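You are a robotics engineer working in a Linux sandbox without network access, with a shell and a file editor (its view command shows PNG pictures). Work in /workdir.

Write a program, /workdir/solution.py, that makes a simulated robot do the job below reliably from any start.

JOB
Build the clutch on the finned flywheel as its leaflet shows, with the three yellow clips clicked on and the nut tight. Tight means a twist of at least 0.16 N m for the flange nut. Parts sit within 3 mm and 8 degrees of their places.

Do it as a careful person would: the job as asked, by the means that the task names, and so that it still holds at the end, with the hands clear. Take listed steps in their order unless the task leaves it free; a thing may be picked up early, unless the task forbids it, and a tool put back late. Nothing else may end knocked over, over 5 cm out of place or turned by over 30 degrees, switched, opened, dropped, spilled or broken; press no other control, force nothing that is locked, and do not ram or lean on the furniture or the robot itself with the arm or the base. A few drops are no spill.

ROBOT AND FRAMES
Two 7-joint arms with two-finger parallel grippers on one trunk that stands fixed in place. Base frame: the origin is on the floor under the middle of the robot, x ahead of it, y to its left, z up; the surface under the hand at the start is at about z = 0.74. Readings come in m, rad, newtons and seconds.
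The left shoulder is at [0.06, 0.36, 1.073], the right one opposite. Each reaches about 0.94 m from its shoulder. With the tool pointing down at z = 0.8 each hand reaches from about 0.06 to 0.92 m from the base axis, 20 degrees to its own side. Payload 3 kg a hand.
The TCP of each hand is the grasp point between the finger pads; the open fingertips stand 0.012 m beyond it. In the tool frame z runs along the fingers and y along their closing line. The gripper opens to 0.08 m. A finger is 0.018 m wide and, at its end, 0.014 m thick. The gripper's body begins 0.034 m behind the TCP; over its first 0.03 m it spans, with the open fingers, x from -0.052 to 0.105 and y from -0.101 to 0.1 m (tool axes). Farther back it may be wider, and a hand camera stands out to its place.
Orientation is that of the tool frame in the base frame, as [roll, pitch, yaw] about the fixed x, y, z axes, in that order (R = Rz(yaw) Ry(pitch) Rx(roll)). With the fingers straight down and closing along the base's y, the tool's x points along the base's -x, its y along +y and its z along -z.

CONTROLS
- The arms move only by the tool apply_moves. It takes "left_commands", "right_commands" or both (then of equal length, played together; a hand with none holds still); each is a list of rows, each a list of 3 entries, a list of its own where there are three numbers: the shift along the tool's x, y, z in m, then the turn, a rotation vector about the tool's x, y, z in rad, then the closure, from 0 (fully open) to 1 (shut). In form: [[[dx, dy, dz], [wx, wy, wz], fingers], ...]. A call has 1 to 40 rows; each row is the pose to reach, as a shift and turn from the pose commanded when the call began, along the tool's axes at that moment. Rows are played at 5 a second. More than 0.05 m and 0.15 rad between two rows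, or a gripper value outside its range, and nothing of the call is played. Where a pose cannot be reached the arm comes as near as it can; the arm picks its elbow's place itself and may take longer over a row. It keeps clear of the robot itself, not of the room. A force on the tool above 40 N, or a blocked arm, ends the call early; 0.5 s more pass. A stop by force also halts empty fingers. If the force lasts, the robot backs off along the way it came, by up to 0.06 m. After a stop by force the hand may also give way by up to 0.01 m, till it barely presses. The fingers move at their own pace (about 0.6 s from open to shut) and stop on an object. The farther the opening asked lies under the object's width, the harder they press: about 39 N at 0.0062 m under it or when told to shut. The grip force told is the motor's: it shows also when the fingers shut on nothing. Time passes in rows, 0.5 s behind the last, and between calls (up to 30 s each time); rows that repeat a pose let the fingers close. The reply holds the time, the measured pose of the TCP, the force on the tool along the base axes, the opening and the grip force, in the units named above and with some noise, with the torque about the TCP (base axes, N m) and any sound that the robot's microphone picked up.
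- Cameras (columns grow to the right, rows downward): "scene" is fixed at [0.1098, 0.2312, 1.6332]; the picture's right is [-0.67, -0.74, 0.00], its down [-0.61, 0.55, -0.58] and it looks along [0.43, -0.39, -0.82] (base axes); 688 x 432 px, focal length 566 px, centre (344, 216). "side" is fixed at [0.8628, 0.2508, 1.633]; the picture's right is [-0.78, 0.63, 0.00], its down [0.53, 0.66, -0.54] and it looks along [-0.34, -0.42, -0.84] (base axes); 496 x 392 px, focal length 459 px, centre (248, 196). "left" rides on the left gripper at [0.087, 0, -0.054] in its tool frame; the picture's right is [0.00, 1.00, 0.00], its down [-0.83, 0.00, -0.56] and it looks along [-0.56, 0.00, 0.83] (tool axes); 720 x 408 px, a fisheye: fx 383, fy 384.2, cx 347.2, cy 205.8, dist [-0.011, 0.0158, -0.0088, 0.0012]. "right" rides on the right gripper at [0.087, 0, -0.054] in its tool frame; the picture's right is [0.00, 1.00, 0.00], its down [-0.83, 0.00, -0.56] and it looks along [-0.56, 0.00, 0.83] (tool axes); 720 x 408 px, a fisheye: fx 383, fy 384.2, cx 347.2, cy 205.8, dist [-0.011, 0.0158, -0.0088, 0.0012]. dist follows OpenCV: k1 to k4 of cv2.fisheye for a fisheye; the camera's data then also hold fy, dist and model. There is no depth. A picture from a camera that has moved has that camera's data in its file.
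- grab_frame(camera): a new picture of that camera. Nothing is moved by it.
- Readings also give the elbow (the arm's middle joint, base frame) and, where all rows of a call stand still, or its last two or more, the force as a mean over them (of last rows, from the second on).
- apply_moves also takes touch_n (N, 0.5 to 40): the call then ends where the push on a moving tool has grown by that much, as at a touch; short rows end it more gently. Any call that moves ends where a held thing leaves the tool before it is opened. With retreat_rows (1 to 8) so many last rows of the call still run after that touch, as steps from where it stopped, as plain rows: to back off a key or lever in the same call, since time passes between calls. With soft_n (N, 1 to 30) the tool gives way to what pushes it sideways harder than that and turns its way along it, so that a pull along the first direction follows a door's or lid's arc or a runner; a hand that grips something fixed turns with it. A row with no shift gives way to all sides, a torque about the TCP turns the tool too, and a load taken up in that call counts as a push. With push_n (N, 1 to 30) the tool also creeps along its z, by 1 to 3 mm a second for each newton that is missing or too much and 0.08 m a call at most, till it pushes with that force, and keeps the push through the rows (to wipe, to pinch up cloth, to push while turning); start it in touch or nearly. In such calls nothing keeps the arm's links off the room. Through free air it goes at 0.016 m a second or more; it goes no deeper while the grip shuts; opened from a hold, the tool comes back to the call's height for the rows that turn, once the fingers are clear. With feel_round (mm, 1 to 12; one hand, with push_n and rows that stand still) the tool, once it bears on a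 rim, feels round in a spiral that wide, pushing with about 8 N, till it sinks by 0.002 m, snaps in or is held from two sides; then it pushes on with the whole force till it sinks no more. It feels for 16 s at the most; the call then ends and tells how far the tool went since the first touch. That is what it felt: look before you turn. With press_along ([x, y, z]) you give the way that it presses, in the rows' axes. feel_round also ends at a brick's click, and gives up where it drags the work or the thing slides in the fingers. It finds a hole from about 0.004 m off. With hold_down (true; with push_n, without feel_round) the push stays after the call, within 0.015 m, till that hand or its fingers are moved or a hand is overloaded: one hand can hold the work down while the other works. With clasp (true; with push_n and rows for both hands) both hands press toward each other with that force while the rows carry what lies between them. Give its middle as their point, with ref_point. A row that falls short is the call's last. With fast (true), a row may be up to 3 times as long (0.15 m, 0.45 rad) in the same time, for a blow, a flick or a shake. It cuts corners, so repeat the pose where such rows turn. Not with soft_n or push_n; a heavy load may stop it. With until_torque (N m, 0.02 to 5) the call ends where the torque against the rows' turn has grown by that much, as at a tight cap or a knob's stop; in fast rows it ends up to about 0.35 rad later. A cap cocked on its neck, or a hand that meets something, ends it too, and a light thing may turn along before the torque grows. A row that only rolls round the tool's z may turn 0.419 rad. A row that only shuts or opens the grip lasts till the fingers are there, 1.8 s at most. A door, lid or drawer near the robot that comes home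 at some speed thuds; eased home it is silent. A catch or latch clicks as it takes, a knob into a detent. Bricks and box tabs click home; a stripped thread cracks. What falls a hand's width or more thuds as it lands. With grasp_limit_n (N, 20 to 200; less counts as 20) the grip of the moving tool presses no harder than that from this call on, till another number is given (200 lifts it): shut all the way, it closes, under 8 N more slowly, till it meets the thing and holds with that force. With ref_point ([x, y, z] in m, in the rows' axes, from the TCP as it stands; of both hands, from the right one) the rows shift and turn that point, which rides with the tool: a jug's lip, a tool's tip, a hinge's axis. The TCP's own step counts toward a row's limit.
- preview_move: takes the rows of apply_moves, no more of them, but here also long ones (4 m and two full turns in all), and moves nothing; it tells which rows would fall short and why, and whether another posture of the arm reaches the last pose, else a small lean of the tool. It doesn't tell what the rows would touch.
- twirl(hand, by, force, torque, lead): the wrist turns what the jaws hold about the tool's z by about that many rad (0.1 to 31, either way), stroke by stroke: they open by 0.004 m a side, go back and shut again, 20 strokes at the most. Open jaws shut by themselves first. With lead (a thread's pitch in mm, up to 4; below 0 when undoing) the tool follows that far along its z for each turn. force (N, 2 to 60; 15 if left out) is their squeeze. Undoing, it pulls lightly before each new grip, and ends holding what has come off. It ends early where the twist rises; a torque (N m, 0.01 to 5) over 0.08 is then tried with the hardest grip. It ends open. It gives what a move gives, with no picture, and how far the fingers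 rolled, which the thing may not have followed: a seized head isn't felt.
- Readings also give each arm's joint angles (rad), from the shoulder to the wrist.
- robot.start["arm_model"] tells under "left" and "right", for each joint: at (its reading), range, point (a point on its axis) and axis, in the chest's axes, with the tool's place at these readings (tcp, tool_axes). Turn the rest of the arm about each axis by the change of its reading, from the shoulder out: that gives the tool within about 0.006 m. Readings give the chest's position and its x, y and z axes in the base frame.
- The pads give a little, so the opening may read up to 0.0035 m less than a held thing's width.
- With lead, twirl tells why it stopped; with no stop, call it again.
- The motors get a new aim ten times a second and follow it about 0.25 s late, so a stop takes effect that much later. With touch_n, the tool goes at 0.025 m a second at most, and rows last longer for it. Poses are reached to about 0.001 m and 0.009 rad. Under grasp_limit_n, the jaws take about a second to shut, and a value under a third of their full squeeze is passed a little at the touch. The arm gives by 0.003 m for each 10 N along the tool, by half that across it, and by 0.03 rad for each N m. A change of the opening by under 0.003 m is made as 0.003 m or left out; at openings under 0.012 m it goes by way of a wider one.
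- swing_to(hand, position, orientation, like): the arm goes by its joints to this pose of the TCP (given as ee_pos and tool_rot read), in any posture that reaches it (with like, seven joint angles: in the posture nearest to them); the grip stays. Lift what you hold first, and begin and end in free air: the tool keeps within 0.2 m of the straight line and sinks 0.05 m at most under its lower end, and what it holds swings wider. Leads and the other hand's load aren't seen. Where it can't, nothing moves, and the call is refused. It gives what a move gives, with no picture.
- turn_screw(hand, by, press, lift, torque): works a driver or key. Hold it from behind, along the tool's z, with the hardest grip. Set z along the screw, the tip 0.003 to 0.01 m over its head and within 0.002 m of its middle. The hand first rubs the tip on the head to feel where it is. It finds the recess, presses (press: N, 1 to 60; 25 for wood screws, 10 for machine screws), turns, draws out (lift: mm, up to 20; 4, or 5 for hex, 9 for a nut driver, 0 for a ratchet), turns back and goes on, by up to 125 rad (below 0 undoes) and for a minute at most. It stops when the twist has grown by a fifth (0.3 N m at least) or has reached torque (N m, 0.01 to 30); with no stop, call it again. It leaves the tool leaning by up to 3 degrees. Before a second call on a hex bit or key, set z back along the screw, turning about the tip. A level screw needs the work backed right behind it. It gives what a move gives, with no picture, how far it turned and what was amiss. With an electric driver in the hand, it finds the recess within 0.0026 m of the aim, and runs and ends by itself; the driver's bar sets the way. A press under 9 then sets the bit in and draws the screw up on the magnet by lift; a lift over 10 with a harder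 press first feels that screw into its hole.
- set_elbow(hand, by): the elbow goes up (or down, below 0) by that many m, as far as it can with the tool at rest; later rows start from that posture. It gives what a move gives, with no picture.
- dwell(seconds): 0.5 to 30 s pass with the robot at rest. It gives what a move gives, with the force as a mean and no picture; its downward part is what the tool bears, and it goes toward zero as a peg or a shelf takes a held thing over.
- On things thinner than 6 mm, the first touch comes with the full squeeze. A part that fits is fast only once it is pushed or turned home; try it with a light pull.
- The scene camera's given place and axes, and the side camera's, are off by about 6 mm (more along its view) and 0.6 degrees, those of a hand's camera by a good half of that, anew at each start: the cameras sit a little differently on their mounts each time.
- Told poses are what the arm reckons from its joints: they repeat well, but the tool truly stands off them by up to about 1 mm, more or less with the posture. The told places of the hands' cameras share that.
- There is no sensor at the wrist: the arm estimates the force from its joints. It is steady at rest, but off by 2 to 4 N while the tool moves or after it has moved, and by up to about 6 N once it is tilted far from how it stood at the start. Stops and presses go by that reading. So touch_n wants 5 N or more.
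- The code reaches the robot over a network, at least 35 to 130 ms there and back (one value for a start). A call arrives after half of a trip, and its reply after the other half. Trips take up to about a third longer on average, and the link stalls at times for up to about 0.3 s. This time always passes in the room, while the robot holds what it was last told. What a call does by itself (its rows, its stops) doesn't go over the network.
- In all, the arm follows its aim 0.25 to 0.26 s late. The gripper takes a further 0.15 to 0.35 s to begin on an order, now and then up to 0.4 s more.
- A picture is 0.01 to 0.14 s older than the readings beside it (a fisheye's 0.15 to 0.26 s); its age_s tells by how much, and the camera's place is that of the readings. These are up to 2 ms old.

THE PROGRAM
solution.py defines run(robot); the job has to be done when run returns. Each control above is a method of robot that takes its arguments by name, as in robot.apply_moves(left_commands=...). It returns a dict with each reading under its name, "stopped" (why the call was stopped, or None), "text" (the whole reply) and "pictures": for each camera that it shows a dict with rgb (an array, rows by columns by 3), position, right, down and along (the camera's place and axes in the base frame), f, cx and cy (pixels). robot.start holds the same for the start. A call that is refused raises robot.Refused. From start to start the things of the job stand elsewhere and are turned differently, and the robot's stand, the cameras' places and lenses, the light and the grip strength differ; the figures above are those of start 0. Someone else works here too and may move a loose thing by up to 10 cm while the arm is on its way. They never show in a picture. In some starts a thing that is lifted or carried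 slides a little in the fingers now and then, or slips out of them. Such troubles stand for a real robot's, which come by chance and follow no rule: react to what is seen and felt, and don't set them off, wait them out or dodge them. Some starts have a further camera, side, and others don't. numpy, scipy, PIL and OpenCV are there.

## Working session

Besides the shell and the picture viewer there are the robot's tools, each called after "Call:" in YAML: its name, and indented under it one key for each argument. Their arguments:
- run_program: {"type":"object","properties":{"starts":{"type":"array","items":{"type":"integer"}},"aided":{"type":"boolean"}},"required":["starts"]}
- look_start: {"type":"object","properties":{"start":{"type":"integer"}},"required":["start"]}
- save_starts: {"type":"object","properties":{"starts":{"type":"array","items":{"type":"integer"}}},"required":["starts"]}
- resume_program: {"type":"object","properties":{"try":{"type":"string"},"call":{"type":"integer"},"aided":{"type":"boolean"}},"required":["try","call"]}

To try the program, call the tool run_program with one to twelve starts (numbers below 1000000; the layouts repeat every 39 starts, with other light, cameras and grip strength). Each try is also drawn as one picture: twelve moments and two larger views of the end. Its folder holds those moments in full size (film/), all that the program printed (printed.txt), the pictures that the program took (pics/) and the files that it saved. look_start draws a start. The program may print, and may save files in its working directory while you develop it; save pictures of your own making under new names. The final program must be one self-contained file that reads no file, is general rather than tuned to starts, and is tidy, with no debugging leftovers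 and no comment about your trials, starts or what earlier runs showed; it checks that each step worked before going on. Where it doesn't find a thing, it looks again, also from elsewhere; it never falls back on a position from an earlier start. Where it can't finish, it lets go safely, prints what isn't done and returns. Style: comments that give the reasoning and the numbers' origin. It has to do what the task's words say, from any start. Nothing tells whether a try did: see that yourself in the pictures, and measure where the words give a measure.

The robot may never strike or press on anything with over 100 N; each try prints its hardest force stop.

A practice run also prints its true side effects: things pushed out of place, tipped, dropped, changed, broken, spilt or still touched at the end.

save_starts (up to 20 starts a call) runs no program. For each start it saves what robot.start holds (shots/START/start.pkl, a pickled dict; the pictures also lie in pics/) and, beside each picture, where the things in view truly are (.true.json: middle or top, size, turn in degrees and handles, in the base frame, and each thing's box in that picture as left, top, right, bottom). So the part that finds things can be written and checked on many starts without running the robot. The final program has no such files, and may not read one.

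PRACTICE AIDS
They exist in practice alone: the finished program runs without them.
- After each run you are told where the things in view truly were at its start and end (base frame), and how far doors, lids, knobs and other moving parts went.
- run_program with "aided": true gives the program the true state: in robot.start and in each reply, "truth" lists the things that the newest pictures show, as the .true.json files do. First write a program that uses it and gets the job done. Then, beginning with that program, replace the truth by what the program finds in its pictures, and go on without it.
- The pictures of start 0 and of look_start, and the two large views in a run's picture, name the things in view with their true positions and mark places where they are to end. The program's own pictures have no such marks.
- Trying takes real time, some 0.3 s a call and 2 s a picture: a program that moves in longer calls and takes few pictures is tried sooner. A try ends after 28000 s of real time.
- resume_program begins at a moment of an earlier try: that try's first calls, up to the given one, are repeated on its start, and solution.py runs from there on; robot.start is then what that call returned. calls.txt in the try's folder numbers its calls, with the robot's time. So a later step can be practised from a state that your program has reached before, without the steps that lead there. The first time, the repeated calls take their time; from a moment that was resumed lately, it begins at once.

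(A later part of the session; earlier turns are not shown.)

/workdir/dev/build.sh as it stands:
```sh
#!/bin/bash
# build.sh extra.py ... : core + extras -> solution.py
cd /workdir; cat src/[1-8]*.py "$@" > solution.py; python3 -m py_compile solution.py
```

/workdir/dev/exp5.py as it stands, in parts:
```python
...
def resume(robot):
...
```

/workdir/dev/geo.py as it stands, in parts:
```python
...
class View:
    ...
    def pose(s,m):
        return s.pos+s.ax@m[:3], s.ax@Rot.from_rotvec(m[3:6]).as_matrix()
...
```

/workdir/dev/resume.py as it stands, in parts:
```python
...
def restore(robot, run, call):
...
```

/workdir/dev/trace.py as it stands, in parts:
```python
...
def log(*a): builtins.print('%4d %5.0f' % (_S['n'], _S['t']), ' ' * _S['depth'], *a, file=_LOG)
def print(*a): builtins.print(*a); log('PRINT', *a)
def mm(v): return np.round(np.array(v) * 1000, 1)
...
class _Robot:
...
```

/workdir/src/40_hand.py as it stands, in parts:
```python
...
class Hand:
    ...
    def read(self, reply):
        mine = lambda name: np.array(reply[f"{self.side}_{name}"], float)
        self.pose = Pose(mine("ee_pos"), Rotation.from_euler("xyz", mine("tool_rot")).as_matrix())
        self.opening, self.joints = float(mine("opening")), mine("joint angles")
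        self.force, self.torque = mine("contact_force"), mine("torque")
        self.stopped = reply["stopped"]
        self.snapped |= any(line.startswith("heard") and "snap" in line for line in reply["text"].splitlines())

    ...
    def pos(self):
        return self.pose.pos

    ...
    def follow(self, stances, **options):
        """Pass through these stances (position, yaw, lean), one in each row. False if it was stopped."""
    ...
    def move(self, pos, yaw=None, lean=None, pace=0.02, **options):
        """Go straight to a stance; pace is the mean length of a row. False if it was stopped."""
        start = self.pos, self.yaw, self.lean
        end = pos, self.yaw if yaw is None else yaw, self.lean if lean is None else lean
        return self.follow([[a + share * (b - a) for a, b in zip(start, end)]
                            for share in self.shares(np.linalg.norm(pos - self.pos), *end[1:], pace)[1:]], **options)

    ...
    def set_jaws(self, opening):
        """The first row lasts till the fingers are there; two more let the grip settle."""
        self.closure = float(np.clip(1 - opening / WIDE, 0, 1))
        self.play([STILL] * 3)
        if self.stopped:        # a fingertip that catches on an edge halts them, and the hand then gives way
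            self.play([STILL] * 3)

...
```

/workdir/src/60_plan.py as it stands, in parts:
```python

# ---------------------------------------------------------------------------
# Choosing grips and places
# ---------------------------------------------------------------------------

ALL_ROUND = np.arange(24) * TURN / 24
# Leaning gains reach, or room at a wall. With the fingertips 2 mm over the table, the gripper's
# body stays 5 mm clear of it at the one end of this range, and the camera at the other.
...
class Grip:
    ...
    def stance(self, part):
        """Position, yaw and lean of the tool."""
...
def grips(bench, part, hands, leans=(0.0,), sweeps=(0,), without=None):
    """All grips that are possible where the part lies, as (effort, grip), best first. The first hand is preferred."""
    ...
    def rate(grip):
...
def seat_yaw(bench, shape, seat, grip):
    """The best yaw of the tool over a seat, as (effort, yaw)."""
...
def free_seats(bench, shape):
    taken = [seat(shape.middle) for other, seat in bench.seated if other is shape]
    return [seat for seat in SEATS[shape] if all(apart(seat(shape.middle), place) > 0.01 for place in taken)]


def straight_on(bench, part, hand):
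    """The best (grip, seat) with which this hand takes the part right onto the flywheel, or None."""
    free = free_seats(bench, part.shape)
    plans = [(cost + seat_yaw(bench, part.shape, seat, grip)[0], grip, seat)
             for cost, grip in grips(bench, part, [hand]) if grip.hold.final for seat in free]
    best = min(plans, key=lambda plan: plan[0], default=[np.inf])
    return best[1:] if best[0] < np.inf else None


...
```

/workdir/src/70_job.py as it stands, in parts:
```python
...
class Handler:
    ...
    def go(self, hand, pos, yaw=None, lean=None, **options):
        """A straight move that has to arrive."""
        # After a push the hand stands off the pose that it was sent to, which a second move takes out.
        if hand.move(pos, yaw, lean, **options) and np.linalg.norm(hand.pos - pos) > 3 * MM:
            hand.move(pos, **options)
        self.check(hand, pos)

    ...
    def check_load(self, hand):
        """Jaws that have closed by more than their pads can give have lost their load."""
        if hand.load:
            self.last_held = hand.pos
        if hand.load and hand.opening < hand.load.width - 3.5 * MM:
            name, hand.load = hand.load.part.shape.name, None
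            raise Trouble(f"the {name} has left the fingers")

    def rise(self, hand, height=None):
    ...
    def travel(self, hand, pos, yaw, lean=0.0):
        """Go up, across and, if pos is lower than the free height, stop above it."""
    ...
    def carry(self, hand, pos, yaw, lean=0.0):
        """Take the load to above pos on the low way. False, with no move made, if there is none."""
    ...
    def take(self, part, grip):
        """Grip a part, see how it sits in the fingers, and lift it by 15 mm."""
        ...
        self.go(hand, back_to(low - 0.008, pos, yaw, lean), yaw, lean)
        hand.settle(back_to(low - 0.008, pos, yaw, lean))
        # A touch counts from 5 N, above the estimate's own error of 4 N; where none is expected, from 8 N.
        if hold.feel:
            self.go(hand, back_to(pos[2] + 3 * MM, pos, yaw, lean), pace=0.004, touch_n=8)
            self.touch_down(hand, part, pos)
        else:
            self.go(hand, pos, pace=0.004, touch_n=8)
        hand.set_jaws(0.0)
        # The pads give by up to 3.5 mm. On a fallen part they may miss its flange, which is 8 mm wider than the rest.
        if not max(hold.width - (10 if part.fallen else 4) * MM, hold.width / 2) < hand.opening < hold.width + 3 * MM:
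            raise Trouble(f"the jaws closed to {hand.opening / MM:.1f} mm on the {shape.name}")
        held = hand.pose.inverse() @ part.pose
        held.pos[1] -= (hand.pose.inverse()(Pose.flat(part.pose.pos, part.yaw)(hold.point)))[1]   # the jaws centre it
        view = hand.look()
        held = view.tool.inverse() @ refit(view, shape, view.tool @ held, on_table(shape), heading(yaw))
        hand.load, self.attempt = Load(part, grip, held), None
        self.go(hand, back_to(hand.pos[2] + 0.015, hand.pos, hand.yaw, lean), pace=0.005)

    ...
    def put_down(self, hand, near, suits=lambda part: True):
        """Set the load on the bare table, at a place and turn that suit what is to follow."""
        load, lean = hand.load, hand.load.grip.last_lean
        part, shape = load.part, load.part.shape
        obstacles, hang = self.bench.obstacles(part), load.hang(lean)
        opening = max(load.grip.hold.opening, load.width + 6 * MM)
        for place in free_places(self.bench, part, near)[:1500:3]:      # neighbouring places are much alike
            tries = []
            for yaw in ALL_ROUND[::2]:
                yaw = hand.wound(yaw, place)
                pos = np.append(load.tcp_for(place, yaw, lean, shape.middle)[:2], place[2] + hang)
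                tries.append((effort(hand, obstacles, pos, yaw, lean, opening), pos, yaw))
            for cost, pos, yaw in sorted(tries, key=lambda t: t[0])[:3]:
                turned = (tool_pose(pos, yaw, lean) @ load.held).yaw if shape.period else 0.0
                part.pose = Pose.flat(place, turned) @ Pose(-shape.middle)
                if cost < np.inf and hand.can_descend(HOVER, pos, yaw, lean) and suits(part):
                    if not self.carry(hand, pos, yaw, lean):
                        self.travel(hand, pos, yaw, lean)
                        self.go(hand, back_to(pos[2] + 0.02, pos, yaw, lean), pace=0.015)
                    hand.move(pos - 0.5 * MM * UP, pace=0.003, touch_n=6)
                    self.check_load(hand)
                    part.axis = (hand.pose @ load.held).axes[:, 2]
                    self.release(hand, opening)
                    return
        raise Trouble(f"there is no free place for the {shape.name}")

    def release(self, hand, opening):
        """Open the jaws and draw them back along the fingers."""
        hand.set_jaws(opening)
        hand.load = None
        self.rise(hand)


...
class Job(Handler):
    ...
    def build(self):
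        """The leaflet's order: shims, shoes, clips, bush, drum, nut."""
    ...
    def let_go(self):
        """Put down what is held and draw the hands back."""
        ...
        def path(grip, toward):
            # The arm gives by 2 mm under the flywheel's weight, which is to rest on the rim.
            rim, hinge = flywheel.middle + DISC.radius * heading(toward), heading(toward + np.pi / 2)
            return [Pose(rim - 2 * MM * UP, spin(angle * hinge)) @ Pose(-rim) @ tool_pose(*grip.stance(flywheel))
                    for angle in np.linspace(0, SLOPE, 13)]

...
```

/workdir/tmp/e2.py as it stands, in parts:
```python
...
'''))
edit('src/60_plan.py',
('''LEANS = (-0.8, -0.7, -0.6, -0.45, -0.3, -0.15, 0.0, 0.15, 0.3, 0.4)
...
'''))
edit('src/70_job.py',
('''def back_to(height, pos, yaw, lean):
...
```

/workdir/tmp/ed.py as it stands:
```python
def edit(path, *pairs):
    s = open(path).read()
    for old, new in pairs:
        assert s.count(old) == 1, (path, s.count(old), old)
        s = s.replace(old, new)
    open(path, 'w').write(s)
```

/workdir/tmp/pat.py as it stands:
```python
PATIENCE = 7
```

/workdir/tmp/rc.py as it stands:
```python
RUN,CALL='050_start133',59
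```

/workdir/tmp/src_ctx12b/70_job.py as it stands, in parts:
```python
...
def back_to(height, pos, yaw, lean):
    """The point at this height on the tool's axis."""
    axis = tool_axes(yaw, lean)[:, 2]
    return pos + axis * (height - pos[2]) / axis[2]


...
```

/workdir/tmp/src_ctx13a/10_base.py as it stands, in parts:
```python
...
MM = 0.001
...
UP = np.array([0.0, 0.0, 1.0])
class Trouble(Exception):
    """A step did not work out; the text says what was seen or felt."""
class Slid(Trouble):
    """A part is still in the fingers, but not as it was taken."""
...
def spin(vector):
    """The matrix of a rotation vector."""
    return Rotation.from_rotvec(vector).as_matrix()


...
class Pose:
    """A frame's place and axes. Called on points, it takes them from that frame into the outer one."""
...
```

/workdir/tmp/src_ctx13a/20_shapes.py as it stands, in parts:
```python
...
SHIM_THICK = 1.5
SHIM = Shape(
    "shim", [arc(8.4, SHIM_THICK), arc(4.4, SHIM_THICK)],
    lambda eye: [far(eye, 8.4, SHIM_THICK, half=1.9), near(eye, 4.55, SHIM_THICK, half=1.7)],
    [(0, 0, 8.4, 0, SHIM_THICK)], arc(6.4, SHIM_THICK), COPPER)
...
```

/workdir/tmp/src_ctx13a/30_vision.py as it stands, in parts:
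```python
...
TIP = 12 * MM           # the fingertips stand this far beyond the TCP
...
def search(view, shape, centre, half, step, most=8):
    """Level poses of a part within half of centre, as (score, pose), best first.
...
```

```bash
cd /workdir; for r in 117 156; do grep -B22 "PRINT Setback 1: the shim" runs/056_start$r/log.txt | cut -c1-200; echo; done; cat tmp/s1.py
```

```text
  59    82    route -> (1, True)
  60    85    . r [593.1  11.   99.9] o80.0 g0 F [-0.3, -1.4, 0.5] Tz 0.13 e-220 swing 
  62    86    look -> pic 19 yaw 1.58 lean 0.00
  62    86    locate -> True shim [593.2  10.5   6. ] y0.0 t0.00 m1.00 
  62    86   take shim [593.2  10.5   6. ] y0.0 t0.00 right yaw 1.58 lean 0.00 feel 1
  63    88    . r [593.1  10.9  99.9] o19.6 g0 F [-0.1, -1.3, 0.5] Tz 0.13 e-220  
  64    89    . r [593.4  10.9  48. ] o19.6 g0 F [0.4, 0.4, 0.7] Tz 0.23 e-209  
  66    90    look -> pic 20 yaw 1.58 lean 0.00
  67    91    . r [593.4  11.2  40. ] o19.6 g0 F [-0.1, 0.3, -0.1] Tz 0.15 e-208  
  68    92    . r [593.7  10.7  40.1] o19.6 g0 F [-0.2, 0.4, 0.6] Tz 0.03 e-208  
  69    94    . r [593.1  10.1  21. ] o19.6 g0 F [1.0, -0.1, 1.9] Tz 0.11 e-203 {'touch_n': 8} 
  70    96    . r [593.2  10.3  18. ] o19.6 g0 F [-0.5, 0.0, 0.0] Tz 0.1 e-203 {'touch_n': 5} ['stopped in row 10 (right hand): the force on the tool changed by as much as was asked; the commanded pos
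  71    97    . r [593.3  10.4  18. ] o19.8 g1 F [-2.5, -1.9, 6.0] Tz 0.12 e-204  
  72    99    . r [593.7  10.8  18.1] o15.8 g42 F [-1.2, -0.3, 5.3] Tz 0.16 e-202  
  74   100    look -> pic 21 yaw 1.58 lean 0.00
  74   100      refit shim [-0.9  0.   0. ] m0.76
  75   101    . r [593.3  10.5  29.7] o15.8 g42 F [-0.1, -0.2, 0.1] Tz 0.08 e-206  
  76   102    . r [593.1  10.9  33.1] o15.8 g42 F [0.3, -0.2, 0.6] Tz 0.06 e-206  
  76   102   carry -> False
  77   103   . r [594.2  10.5 100.4] o15.8 g42 F [0.3, -0.1, -0.5] Tz 0.22 e-222  
  77   103   route -> (1, True)
  78   106   . r [510.  -48.5 103. ] o0.0 g32 F [-0.1, 0.3, 2.2] Tz 0.2 e-251 swing ['heard: thud', 'stopped (right hand): the held thing left the tool; the commanded pose is now the measured one']
  78   106  PRINT Setback 1: the shim has left the fingers.

  59    79  mount ======== shim
  59    79   examine shim [593.6  10.6   6. ] y0.0 t0.00 right yaw 1.57 lean 0.00 feel 1
  59    79    route -> (1, True)
  60    82    . r [594.   10.8 100.3] o79.9 g0 F [-1.6, -1.3, -1.7] Tz 0.04 e-220 swing 
  62    83    look -> pic 19 yaw 1.57 lean -0.00
  62    83    locate -> True shim [594.1  10.3   6. ] y0.0 t0.00 m1.00 
  62    83   take shim [594.1  10.3   6. ] y0.0 t0.00 right yaw 1.57 lean 0.00 feel 1
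  63    85    . r [594.   10.7 100.4] o20.4 g0 F [-1.7, -1.3, -1.7] Tz 0.03 e-220  
  64    86    . r [593.8  10.6  47.7] o20.4 g0 F [-1.1, -0.4, 0.5] Tz 0.03 e-209  
  66    87    look -> pic 20 yaw 1.57 lean 0.00
  67    88    . r [593.8   9.7  40.3] o20.4 g0 F [-0.2, 0.6, 0.8] Tz 0.06 e-208  
  68    89    . r [593.5   9.9  40. ] o20.4 g0 F [-1.1, 0.2, 0.1] Tz 0.11 e-208  
  69    89    . r [594.1  10.6  40.1] o20.4 g0 F [-1.1, 0.7, -0.3] Tz 0.04 e-208  
  70    91    . r [594.1  10.3  21. ] o20.4 g0 F [-2.1, 1.2, 0.1] Tz 0.06 e-204 {'touch_n': 8} 
  71    93    . r [594.   10.2  18. ] o20.4 g0 F [-1.1, 0.7, 0.2] Tz 0.01 e-204 {'touch_n': 5} ['stopped in row 9 (right hand): the force on the tool changed by as much as was asked; the commanded pos
  72    94    . r [594.3  10.2  18. ] o20.4 g1 F [-3.3, -1.1, 6.5] Tz -0.01 e-204  
  73    96    . r [594.6  10.7  18.2] o15.9 g30 F [-0.9, 0.7, 5.3] Tz 0.07 e-202  
  75    97    look -> pic 21 yaw 1.57 lean 0.00
  75    97      refit shim [-0.9 -0.1  0. ] m0.76
  76    98    . r [594.   10.8  30.4] o15.9 g31 F [0.3, -0.6, -1.3] Tz 0.03 e-206  
  76    98   carry -> False
  77   100   . r [593.7  10.6 100.6] o0.0 g22 F [-1.9, -0.2, -0.3] Tz -0.12 e-222  ['stopped in row 4 (right hand): the held thing left the tool; the commanded pose is now the measured one']
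  77   100  PRINT Setback 1: the shim has left the fingers.

import glob,re
rows=[]
for f in sorted(glob.glob('runs/0[345]*/log.txt')):
    L=open(f).read().split('\n')
    other=sum(bool(re.search(r'PRINT.*the (shoe|clip|bush|drum|nut|flywheel) has (left|slid)',l)) for l in L)
    out=[]
    for i,l in enumerate(L):
        m=re.search(r'take shim \[\s*(\S+)\s+(\S+)\s+(\S+)\s*\] y\S+ t(\S+) .*feel (\d)',l)
        if not m: continue
        o=None; res='ok'; z=None
        for k in range(i+1,len(L)):
            if re.search(r'mount ====|take ',L[k]): break
            if 'refit' in L[k] and o is None:
                for j in range(k,i,-1):
                    mm=re.search(r' o(\d+\.\d)',L[j])
                    if mm: o=mm.group(1); break
            if 'PRINT' in L[k]: res=L[k].split('PRINT')[1].split(':')[-1].replace('the shim ','').strip()[:22]; break
        kind='lean' if float(m.group(4))>0.2 else 'rib' if m.group(5)=='0' else 'rack' if float(m.group(3))>3 else 'tab'
        if kind!='rib' or res!='ok': out.append('%s %s %s'%(kind,o,res))
    if out: print(f[5:-8],'others',other,out)
```

```bash
cd /workdir; grep -B14 -A5 "passed its limit" runs/056_start154/log.txt | cut -c1-200; echo; grep -B5 -A4 "passed its limit" runs/056_start135/log.txt | cut -c1-200; echo;  grep -B8 -A4 "passed its limit" runs/056_start117/log.txt | cut -c1-200; echo; grep -B25 "Setback 1" runs/056_start113/log.txt | cut -c1-200
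```

```text
 420   525   . r [425.5 -24.6  59.3] o28.7 g0 F [0.2, -0.4, 0.6] Tz 0.03 e-240  
 421   526   . r [424.8 -25.2  97.6] o28.7 g0 F [0.1, 1.4, -0.7] Tz -0.14 e-256  
 421   526   make_sure bush
 421   526    route -> (1, True)
 422   527    . r [435.9 -13.7 110.6] o28.7 g0 F [-0.7, 0.2, 0.1] Tz -0.04 e-248 swing 
 424   528     look -> pic 98 yaw 0.74 lean -0.00
 424   528     measure_flywheel -> [425.1 -24.6   0.2] y81.8 t0.00 m0.84
 424   528    find_on_seat -> bush [-0.3  0.1  2. ] y0.0 t0.02 m0.76 
 424   528    push_home bush
 425   530     . r [436.  -13.9 110.4] o22.6 g0 F [-0.5, 0.2, 0.1] Tz -0.04 e-248  
 425   530     route -> (1, True)
 426   533     . r [424.9 -25.1 100. ] o22.6 g0 F [-0.1, 1.1, 0.3] Tz 0.02 e-253 swing 
 427   536      . r [424.9 -24.8  58.3] o22.6 g0 F [-0.2, 0.8, 0.6] Tz 0.03 e-234 {'touch_n': 6} 
 427   536     lower -> 0.3
 428   537     . r [425.  -25.   56.1] o22.6 g0 F [-0.6, 0.9, 1.6] Tz -0.04 e-233 {'push_n': 15} ['stopped in row 2 (right hand): the force on the tool passed its limit at 40 N (the readings are from 
 429   538     . r [424.9 -25.   56.1] o22.6 g0 F [-0.3, 1.4, 0.3] Tz -0.06 e-233  
 430   540     . r [424.9 -25.   56.1] o52.8 g0 F [-0.3, 1.3, 0.3] Tz -0.06 e-233  
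 431   541     . r [424.5 -25.2 101.1] o52.8 g0 F [-0.5, 0.4, -0.2] Tz -0.01 e-255  
 431   541    route -> (1, True)
 432   542    . r [424.3  -9.6 110.6] o52.8 g0 F [0.0, 0.5, 0.4] Tz 0.07 e-247 swing 

 477   605    load drum [-0.  -0.1 36.2] shift [ 0. -0.  0.] tilt 0.00 m0.94 
 477   605    measure_flywheel -> [564.4 -82.3   0.1] y113.2 t0.00 m0.86
 477   605   line_up -> goal [564.4 -82.2  58.2] off [-0.3 -0.2 55. ]
 478   609    . r [564.  -81.9  69.2] o33.6 g41 F [1.6, 0.3, 0.4] Tz 0.1 e-265 {'touch_n': 6} ['stopped in row 17 (right hand): the force on the tool changed by as much as was asked; the commanded pos
 478   609   lower -> 11.0
 479   611   . r [565.6 -81.3  59. ] o33.6 g41 F [0.3, -1.1, -0.1] Tz 0.1 e-262 {'push_n': 28} ['stopped in row 9 (right hand): the force on the tool passed its limit at 40 N (the readings are from af
 480   612   . r [565.6 -81.3  59. ] o33.6 g41 F [0.7, -0.7, -0.7] Tz 0.1 e-262  
 481   614   . r [565.7 -81.4  59. ] o41.6 g0 F [1.2, -0.9, -1.0] Tz 0.11 e-262  
 482   615   . r [564.8 -81.6  99.6] o41.6 g0 F [0.9, -0.6, -2.5] Tz 0.02 e-271  
 482   615   make_sure drum

 240   294    . r [310.8  10.3  41.9] o23.6 g0 F [0.8, -0.4, 1.2] Tz 0.13 e-208  
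 242   295    look -> pic 60 yaw 1.05 lean 0.00
 243   296    . r [310.8  10.1  33. ] o23.6 g0 F [0.5, 0.2, 2.1] Tz 0.2 e-202  
 244   297    . r [310.   10.9  33.1] o23.6 g0 F [0.2, 0.0, 0.8] Tz 0.16 e-202  
 245   298    . r [311.4  11.5  34.3] o23.6 g0 F [-0.7, 0.1, 0.3] Tz 0.17 e-202  
 246   299    . r [310.7  11.   13.9] o23.6 g0 F [1.1, -0.9, 1.2] Tz 0.17 e-188 {'touch_n': 8} 
 247   301    . r [310.8  10.1  12.1] o23.6 g0 F [0.3, 0.1, 0.3] Tz 0.19 e-188 {'touch_n': 5} ['stopped in row 8 (right hand): the force on the tool changed by as much as was asked; the commanded pose
 248   302    . r [310.8  10.1  12. ] o23.6 g0 F [-0.9, -2.2, 8.0] Tz 0.2 e-188  
 249   303    . r [310.6  10.   12. ] o14.9 g42 F [0.7, 0.0, 0.9] Tz 0.21 e-188  ['stopped in row 1 (right hand): the force on the tool passed its limit at 40 N (the readings are from after the']
 250   304    . r [310.5   9.9  12. ] o14.7 g42 F [0.6, -0.4, 0.4] Tz 0.2 e-188  
 252   305    look -> pic 61 yaw 1.05 lean 0.00
 252   305      refit shim [0.2 0.  0. ] m1.00
 253   307    . r [310.5  10.7  27.3] o14.7 g42 F [0.4, -0.5, -0.5] Tz 0.0 e-198  

  41    54    . r [730.1  18.2 130.1] o80.1 g0 F [0.2, -1.0, -0.7] Tz -0.03 e-210 swing 
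  43    56    look -> pic 13 yaw 0.47 lean -0.00
  43    56    route -> (1, True)
  44    56    . r [761.5 -43.8 129.6] o80.1 g0 F [-1.2, -0.8, -0.1] Tz -0.03 e-235 swing 
  46    58    look -> pic 14 yaw 0.47 lean -0.00
  46    58    find_rest -> [745.  -54.8  15. ] y0.0 t0.00 m0.97 
  46    58    find_rest -> [745.   -8.8  15. ] y0.0 t0.00 m0.98 
  46    58    find_rest -> [745.   37.2  15. ] y0.0 t0.00 m0.92 
  46    58   look_at_shims -> [744.8  -8.9  -0.1] y90.0 t0.00
  46    58   find_fallen spots [[745.0, 232.0], [745.0, 304.0], [838.0, 277.0], [745.0, 377.0], [979.0, 296.0], [802.0, 420.0]]
  47    61   . r [762.  -43.7 130.4] o80.1 g0 F [-0.1, -1.5, -0.4] Tz -0.09 e-236  
  47    61   route -> (1, True)
  48    63   . r [ 653.6 -262.3  140.4] o80.1 g0 F [-0.2, -0.4, -0.5] Tz -0.01 e-327 swing 
  50    64   look -> pic 15 yaw 0.25 lean -0.00
  50    64   locate_by_drum -> None
  50    64   locate -> True flywheel [ 640.  -266.3   -0.1] y21.8 t0.00 m0.85 
  50    64   route -> (1, True)
  51    67   . r [ 646.1 -280.   100.8] o80.1 g0 F [0.3, -0.9, -0.1] Tz -0.01 e-328 swing 
  53    68   look -> pic 16 yaw -1.16 lean -0.00
  53    68   route -> (1, True)
  54    73   . r [ 638.5 -251.3  100.7] o80.1 g0 F [0.0, -1.2, -1.3] Tz -0.11 e-325 swing 
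  56    74   look -> pic 17 yaw 1.64 lean 0.00
  56    74   route -> (1, True)
  57    76   . r [ 624.5 -264.5  100.6] o80.1 g0 F [-1.0, -0.5, -1.6] Tz -0.12 e-324 swing 
  59    78   look -> pic 18 yaw 3.05 lean -0.00
  59    78  PRINT Setback 1: the pictures of the flywheel do not agree.
```

```bash
cd /workdir; cat > tmp/s2.py <<'EOF'
import glob,re,sys
n=0;f_=0
for f in sorted(glob.glob(sys.argv[1])):
    L=open(f).read().split('\n'); take=None
    for i,l in enumerate(L):
        if ' take ' in l: take=l
        if 'carry ->' in l:
            n+=1
            if 'False' in l:
                f_+=1
                nxt=next((k for k in L[i:] if 'look ->' in k),'')
                sw=next((k for k in L[i:] if 'swing' in k),'')
                print(f[5:-8], ' '.join(take.split()[2:]), '->', nxt.split('yaw')[-1][:6], re.search(r'\[.*?\]',sw).group(0) if sw else '')
print(f_,n)
EOF
python3 tmp/s2.py 'runs/056*/log.txt'
```

```text
056_start113 take shim [744.4 -55.1 15. ] y0.0 t0.00 right yaw -0.00 lean 0.00 feel 0 ->  3.53  [ 723.7 -294.7  100.5]
056_start113 take shim [ 579.7 -179.7 -0.4] y0.0 t0.00 right yaw 0.26 lean 0.00 feel 1 ->  1.44  [ 696.1 -329.9  100.5]
056_start113 take clip [ 806.4 -195.3 0. ] y0.0 t0.00 right yaw 0.26 lean 0.00 feel 0 ->  1.43  [ 696.7 -330.6  103.2]
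056_start113 take nut [ 600.3 -199.6 -0.4] y59.6 t0.00 right yaw -0.53 lean 0.00 feel 0 ->  2.96  [ 702.3 -305.3  118.5]
056_start113 take nut [ 600.5 -200.2 -0.4] y59.3 t0.00 right yaw -0.54 lean 0.00 feel 0 ->  2.96  [ 702.2 -304.8  118.4]
056_start117 take shim [593.2 10.5 6. ] y0.0 t0.00 right yaw 1.58 lean 0.00 feel 1 ->  0.00  [510.  -48.5 103. ]
056_start117 take shim [514.7 -44.9 -0.5] y0.0 t0.00 right yaw 1.57 lean 0.00 feel 1 ->  -1.22 [ 422.4 -111.5  100.6]
056_start117 take clip [534.6 -72.6 -0.5] y0.0 t0.00 right yaw 3.40 lean 0.00 feel 0 ->  -1.23 [ 422.2 -110.5  102.3]
056_start135 take nut [ 722.3 -413.9 0. ] y39.6 t0.00 right yaw -1.93 lean 0.00 feel 0 ->  3.38  [564.9 -81.4 118.1]
056_start138 take shim [644.8 -5.7 15. ] y0.0 t0.00 right yaw -0.00 lean 0.00 feel 0 ->  3.26  [ 755.1 -156.   100.4]
056_start138 take shoe [ 630. -115.6 0.1] y177.4 t0.00 right yaw 3.65 lean 0.00 feel 0 ->  0.67  [ 747.7 -139.6  106.8]
056_start138 take clip [ 560.4 -171.8 0.1] y0.0 t0.00 right yaw 0.26 lean 0.00 feel 0 ->  3.40  [ 734.6 -154.2  103.6]
056_start138 take nut [ 895.7 -375.4 0.1] y42.3 t0.00 right yaw 1.00 lean 0.30 feel 0 ->  0.27  [ 568.7 -130.5  121.3]
056_start154 take shim [594.5 86.8 15. ] y0.0 t0.00 right yaw -0.00 lean 0.00 feel 0 ->  -1.10 [427.4   1.9 100.1]
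056_start156 take shim [594.1 10.3 6. ] y0.0 t0.00 right yaw 1.57 lean 0.00 feel 1 ->  0.00  [ 379.5 -360.   310.2]
056_start156 take shim [593.8 10.2 5.6] y0.0 t0.00 right yaw 1.57 lean 0.00 feel 1 ->  -1.22 [ 421.6 -108.7  101.1]
056_start156 take clip [535. -73.4 -0.4] y0.0 t0.00 right yaw 3.40 lean 0.00 feel 0 ->  -1.23 [ 422.4 -112.3  103.2]
056_start158 take clip [778. -21. -0.] y0.0 t0.00 right yaw 0.00 lean 0.30 feel 0 ->  3.93  [752.4 -21.6 104.3]
18 173
```

```bash
cd /workdir; cat tmp/r1.py dev/resume.py; grep -n "CLIP_FLIPPED" -B2 -A2 src/20_shapes.py; grep -n "^TIP\|^WIDE" src/*.py; cat > tmp/e1.py <<'EOF'
import sys; sys.path.insert(0,'tmp')
from ed import edit
edit('src/70_job.py',
('''# ---------------------------------------------------------------------------

class Load:''','''# ---------------------------------------------------------------------------

ON_EDGE = Pose((0, 0, TIP - 5 * MM), spin((np.pi / 2, 0, 0)))       # a shim that the jaws hold by its faces


class Load:'''),
('''            name, hand.load = hand.load.part.shape.name, None
            raise Trouble(f"the {name} has left the fingers")
''','''            load, hand.load = hand.load, None
            self.check_flat(load.part, load.grip)
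            raise Trouble(f"the {load.part.shape.name} has left the fingers")

    def check_flat(self, part, grip):
        """A shim may flip up between the jaws, which then stay open by its thickness."""
        if part.shape is SHIM and abs(grip.hand.opening / MM - SHIM_THICK) < 0.8:
            grip.hand.load = Load(part, grip, ON_EDGE)
            raise Slid("the shim is on edge between the fingers")
'''),
('''        hand.set_jaws(0.0)
        # The pads give by up to 3.5 mm.''','''        hand.set_jaws(0.0)
        self.check_flat(part, grip)
        # The pads give by up to 3.5 mm.'''),
('''        """Set the load on the bare table, at a place and turn that suit what is to follow."""
''','''        """Set the load on the bare table, at a place and turn that suit what is to follow."""
'''),
('''                    if not self.carry(hand, pos, yaw, lean):
                        self.travel(hand, pos, yaw, lean)
                        self.go(hand, back_to(pos[2] + 0.02, pos, yaw, lean), pace=0.015)
                    hand.move(pos - 0.5 * MM * UP, pace=0.003, touch_n=6)
                    self.check_load(hand)
                    part.axis = (hand.pose @ load.held).axes[:, 2]
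                    self.release(hand, opening)
                    return
        raise Trouble(f"there is no free place for the {shape.name}")
''','''                    return self.set_down(hand, pos, yaw, lean, opening)
        raise Trouble(f"there is no free place for the {shape.name}")

    def set_down(self, hand, pos, yaw, lean, opening):
        """Take the load to the stance in which it rests on the table, and let it go."""
        if not self.carry(hand, pos, yaw, lean):
            self.travel(hand, pos, yaw, lean)
            self.go(hand, back_to(pos[2] + 0.02, pos, yaw, lean), pace=0.015)
        hand.move(pos - 0.5 * MM * UP, pace=0.003, touch_n=6)
        self.check_load(hand)
        hand.load.part.axis = (hand.pose @ hand.load.held).axes[:, 2]
        if hand.load.held is ON_EDGE:       # it might stay standing, so one of the opened fingers pushes it over
            hand.set_jaws(opening)
            hand.move(hand.pose((0, opening / 2 + 6 * MM, 0)), pace=0.004, touch_n=8)
        self.release(hand, opening)
'''))
edit('src/60_plan.py',
('''    free = free_seats(bench, part.shape)
    plans = [(cost + seat_yaw(bench, part.shape, seat, grip)[0], grip, seat)
             for cost, grip in grips(bench, part, [hand]) if grip.hold.final for seat in free]
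''','''    def rate(grip, seat):
        """A long turn on the way counts against it, as that can only be made high up."""
        cost, yaw = seat_yaw(bench, part.shape, seat, grip)
        return cost + 0.25 * abs(yaw - grip.stance(part)[1])

    plans = [(cost + rate(grip, seat), grip, seat) for cost, grip in grips(bench, part, [hand])
             if grip.hold.final for seat in free_seats(bench, part.shape)]
'''))
EOF
python3 tmp/e1.py; awk 'length>120' src/*.py; grep -n "SHIM_THICK" src/20_shapes.py | head -2
```

```text
exec(open('/workdir/dev/resume.py').read())
def run(robot):
    R=_Robot(robot); job=restore(R,RUN,CALL); b=job.bench
    try:
        for h in job.hands: h.last=None
        job.last_held=job.worker.pos
        job.let_go(); job.build(); print('built')
    except Exception: log(traceback.format_exc()); builtins.print(traceback.format_exc()[-600:])


# ---- restoring the job's state in a resumed try (set RUN, CALL before) ----
import pickle, glob, os
class _Start:
    def __init__(s, r, start): s.r = r; s.start = start
    def __getattr__(s, k): return getattr(s.r, k)
def restore(robot, run, call):
    SH = {s.name: s for s in (FLYWHEEL, SHIM, SHOE, CLIP, BUSH, DRUM, NUT, RACK)}; P = lambda p: Pose(p[0], np.array(p[1]))
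    job = Job(_Start(robot, pickle.load(open('/workdir/shots/0/start.pkl', 'rb'))))
    rows = [json.loads(l) for l in open('/workdir/runs/%s/views.jsonl' % run)]
    before = [d for d in rows if d['call'] <= call]; d = next((d for d in rows if d['call'] > call), rows[-1])
    rep = robot.dwell(seconds=0.5); b = job.bench
    for h in job.hands:
        h.read(rep); h.take_attitude(); h.closure = float(np.clip(1 - h.opening / WIDE, 0, 1))
        m = [e for e in before + [d] if e['side'] == h.side][-1]; h.mount, h.told_mount = P(m['mount']), P(m['told'])
        w = [e['wood'] for e in rows if e['side'] == h.side and e['wood']]; h.wood = complex(*w[0]) if w else None
    b.level = d['level']; b.seated = [(SH[s], P(p)) for s, p in d['seated']]; b.flywheel = Part(assembly(b.seated), P(d['fw']))
    b.loose = [Part(SH[s], P(p)) for s, p in d['loose']]; b.rack = d['rack'] and Part(RACK, P(d['rack']))
    f = '/workdir/runs/%s/map.npz' % run
    if os.path.exists(f): z = np.load(f); b.fixtures, b.bare = z['fixtures'], z['bare']
    job.worker = job.hands[d['side'] == 'right']; job.calibrated = [job.worker]
    return job
176-# A clip is a cap that is open at its lower end.
177-CLIP_TOP = 8.7
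178:CLIP_FLIPPED = Pose(CLIP_TOP * MM * UP, spin((np.pi, 0, 0)))
179-CLIP = Shape(
180-    "clip", [arc(6.7, CLIP_TOP)],
src/30_vision.py:6:TIP = 12 * MM           # the fingertips stand this far beyond the TCP
src/30_vision.py:7:WIDE = 80 * MM
143:SHIM_THICK = 1.5
145:    "shim", [arc(8.4, SHIM_THICK), arc(4.4, SHIM_THICK)],
```

```bash
cd /workdir; cat > tmp/r4.py <<'EOF'

exec(open('/workdir/dev/resume.py').read())
def run(robot):
    R=_Robot(robot); job=restore(R,RUN,CALL); b=job.bench
    m=job.mount
    def mount(shape):
        if shape.name==UNTIL: raise KeyboardInterrupt
        return m(shape)
    job.mount=mount
    try:
        job.last_held=job.worker.pos
        job.let_go(); job.build(); print('built')
    except KeyboardInterrupt: print('reached',UNTIL)
    except Exception: log(traceback.format_exc()); builtins.print(traceback.format_exc()[-600:])
EOF
echo "RUN,CALL,UNTIL='056_start133',259,'shoe'" > tmp/rc.py; dev/build.sh dev/trace.py tmp/pat.py tmp/rc.py tmp/r4.py
```

```text
(no output)
```

Call:
resume_program:
  try: "056_start133"
  call: 259

```text
start 133: the program ran to its end; ended at 626 s after 217 calls; force stops 0; side effects: none; picture: runs/057_start133/film.png
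truly, at the start (base frame, m): finned flywheel middle [0.624, -0.105, 0.776], turned 78.0 degrees; copper shim middle [0.695, 0.086, 0.756], turned -90.0 degrees; clutch shoe middle [0.602, 0.03, 0.746], turned 125.0 degrees; copper shim middle [0.697, 0.054, 0.747], turned -90.0 degrees; clutch shoe middle [0.628, 0.128, 0.746], turned 78.0 degrees; copper shim middle [0.696, 0.009, 0.747], turned -82.0 degrees; clutch shoe middle [0.634, -0.209, 0.746], turned 95.0 degrees; bronze bush middle [0.735, -0.262, 0.756], turned -123.0 degrees; clutch drum middle [0.873, -0.415, 0.76], turned 120.0 degrees; pivot clip middle [0.686, -0.301, 0.744], turned 28.0 degrees; pivot clip middle [0.841, -0.094, 0.744], turned -50.0 degrees; pivot clip middle [0.769, -0.175, 0.744], turned -69.0 degrees; flange nut middle [0.663, -0.365, 0.747], turned 90.0 degrees; valve cap middle [0.695, 0.281, 0.751], turned -90.0 degrees
truly, at the end (base frame, m): finned flywheel middle [0.624, -0.105, 0.776], turned 78.0 degrees; copper shim middle [0.631, -0.13, 0.761], turned -50.0 degrees; clutch shoe middle [0.602, 0.03, 0.746], turned 125.0 degrees; copper shim middle [0.641, -0.087, 0.761], turned -83.0 degrees; clutch shoe middle [0.628, 0.128, 0.746], turned 78.0 degrees; copper shim middle [0.599, -0.1, 0.761], turned -170.0 degrees; clutch shoe middle [0.634, -0.209, 0.746], turned 95.0 degrees; bronze bush middle [0.735, -0.262, 0.756], turned -123.0 degrees; clutch drum middle [0.873, -0.415, 0.76], turned 120.0 degrees; pivot clip middle [0.686, -0.301, 0.744], turned 28.0 degrees; pivot clip middle [0.841, -0.094, 0.744], turned -50.0 degrees; pivot clip middle [0.769, -0.175, 0.744], turned -69.0 degrees; flange nut middle [0.663, -0.365, 0.747], turned 90.0 degrees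; clutch leaflet middle [1.013, -0.1, 0.873], turned -93.0 degrees; valve cap middle [0.695, 0.281, 0.751], turned -90.0 degrees; valve cap middle [0.695, 0.353, 0.751], turned -90.0 degrees
Setback 1: the shim is on edge between the fingers.
reached shoe
```

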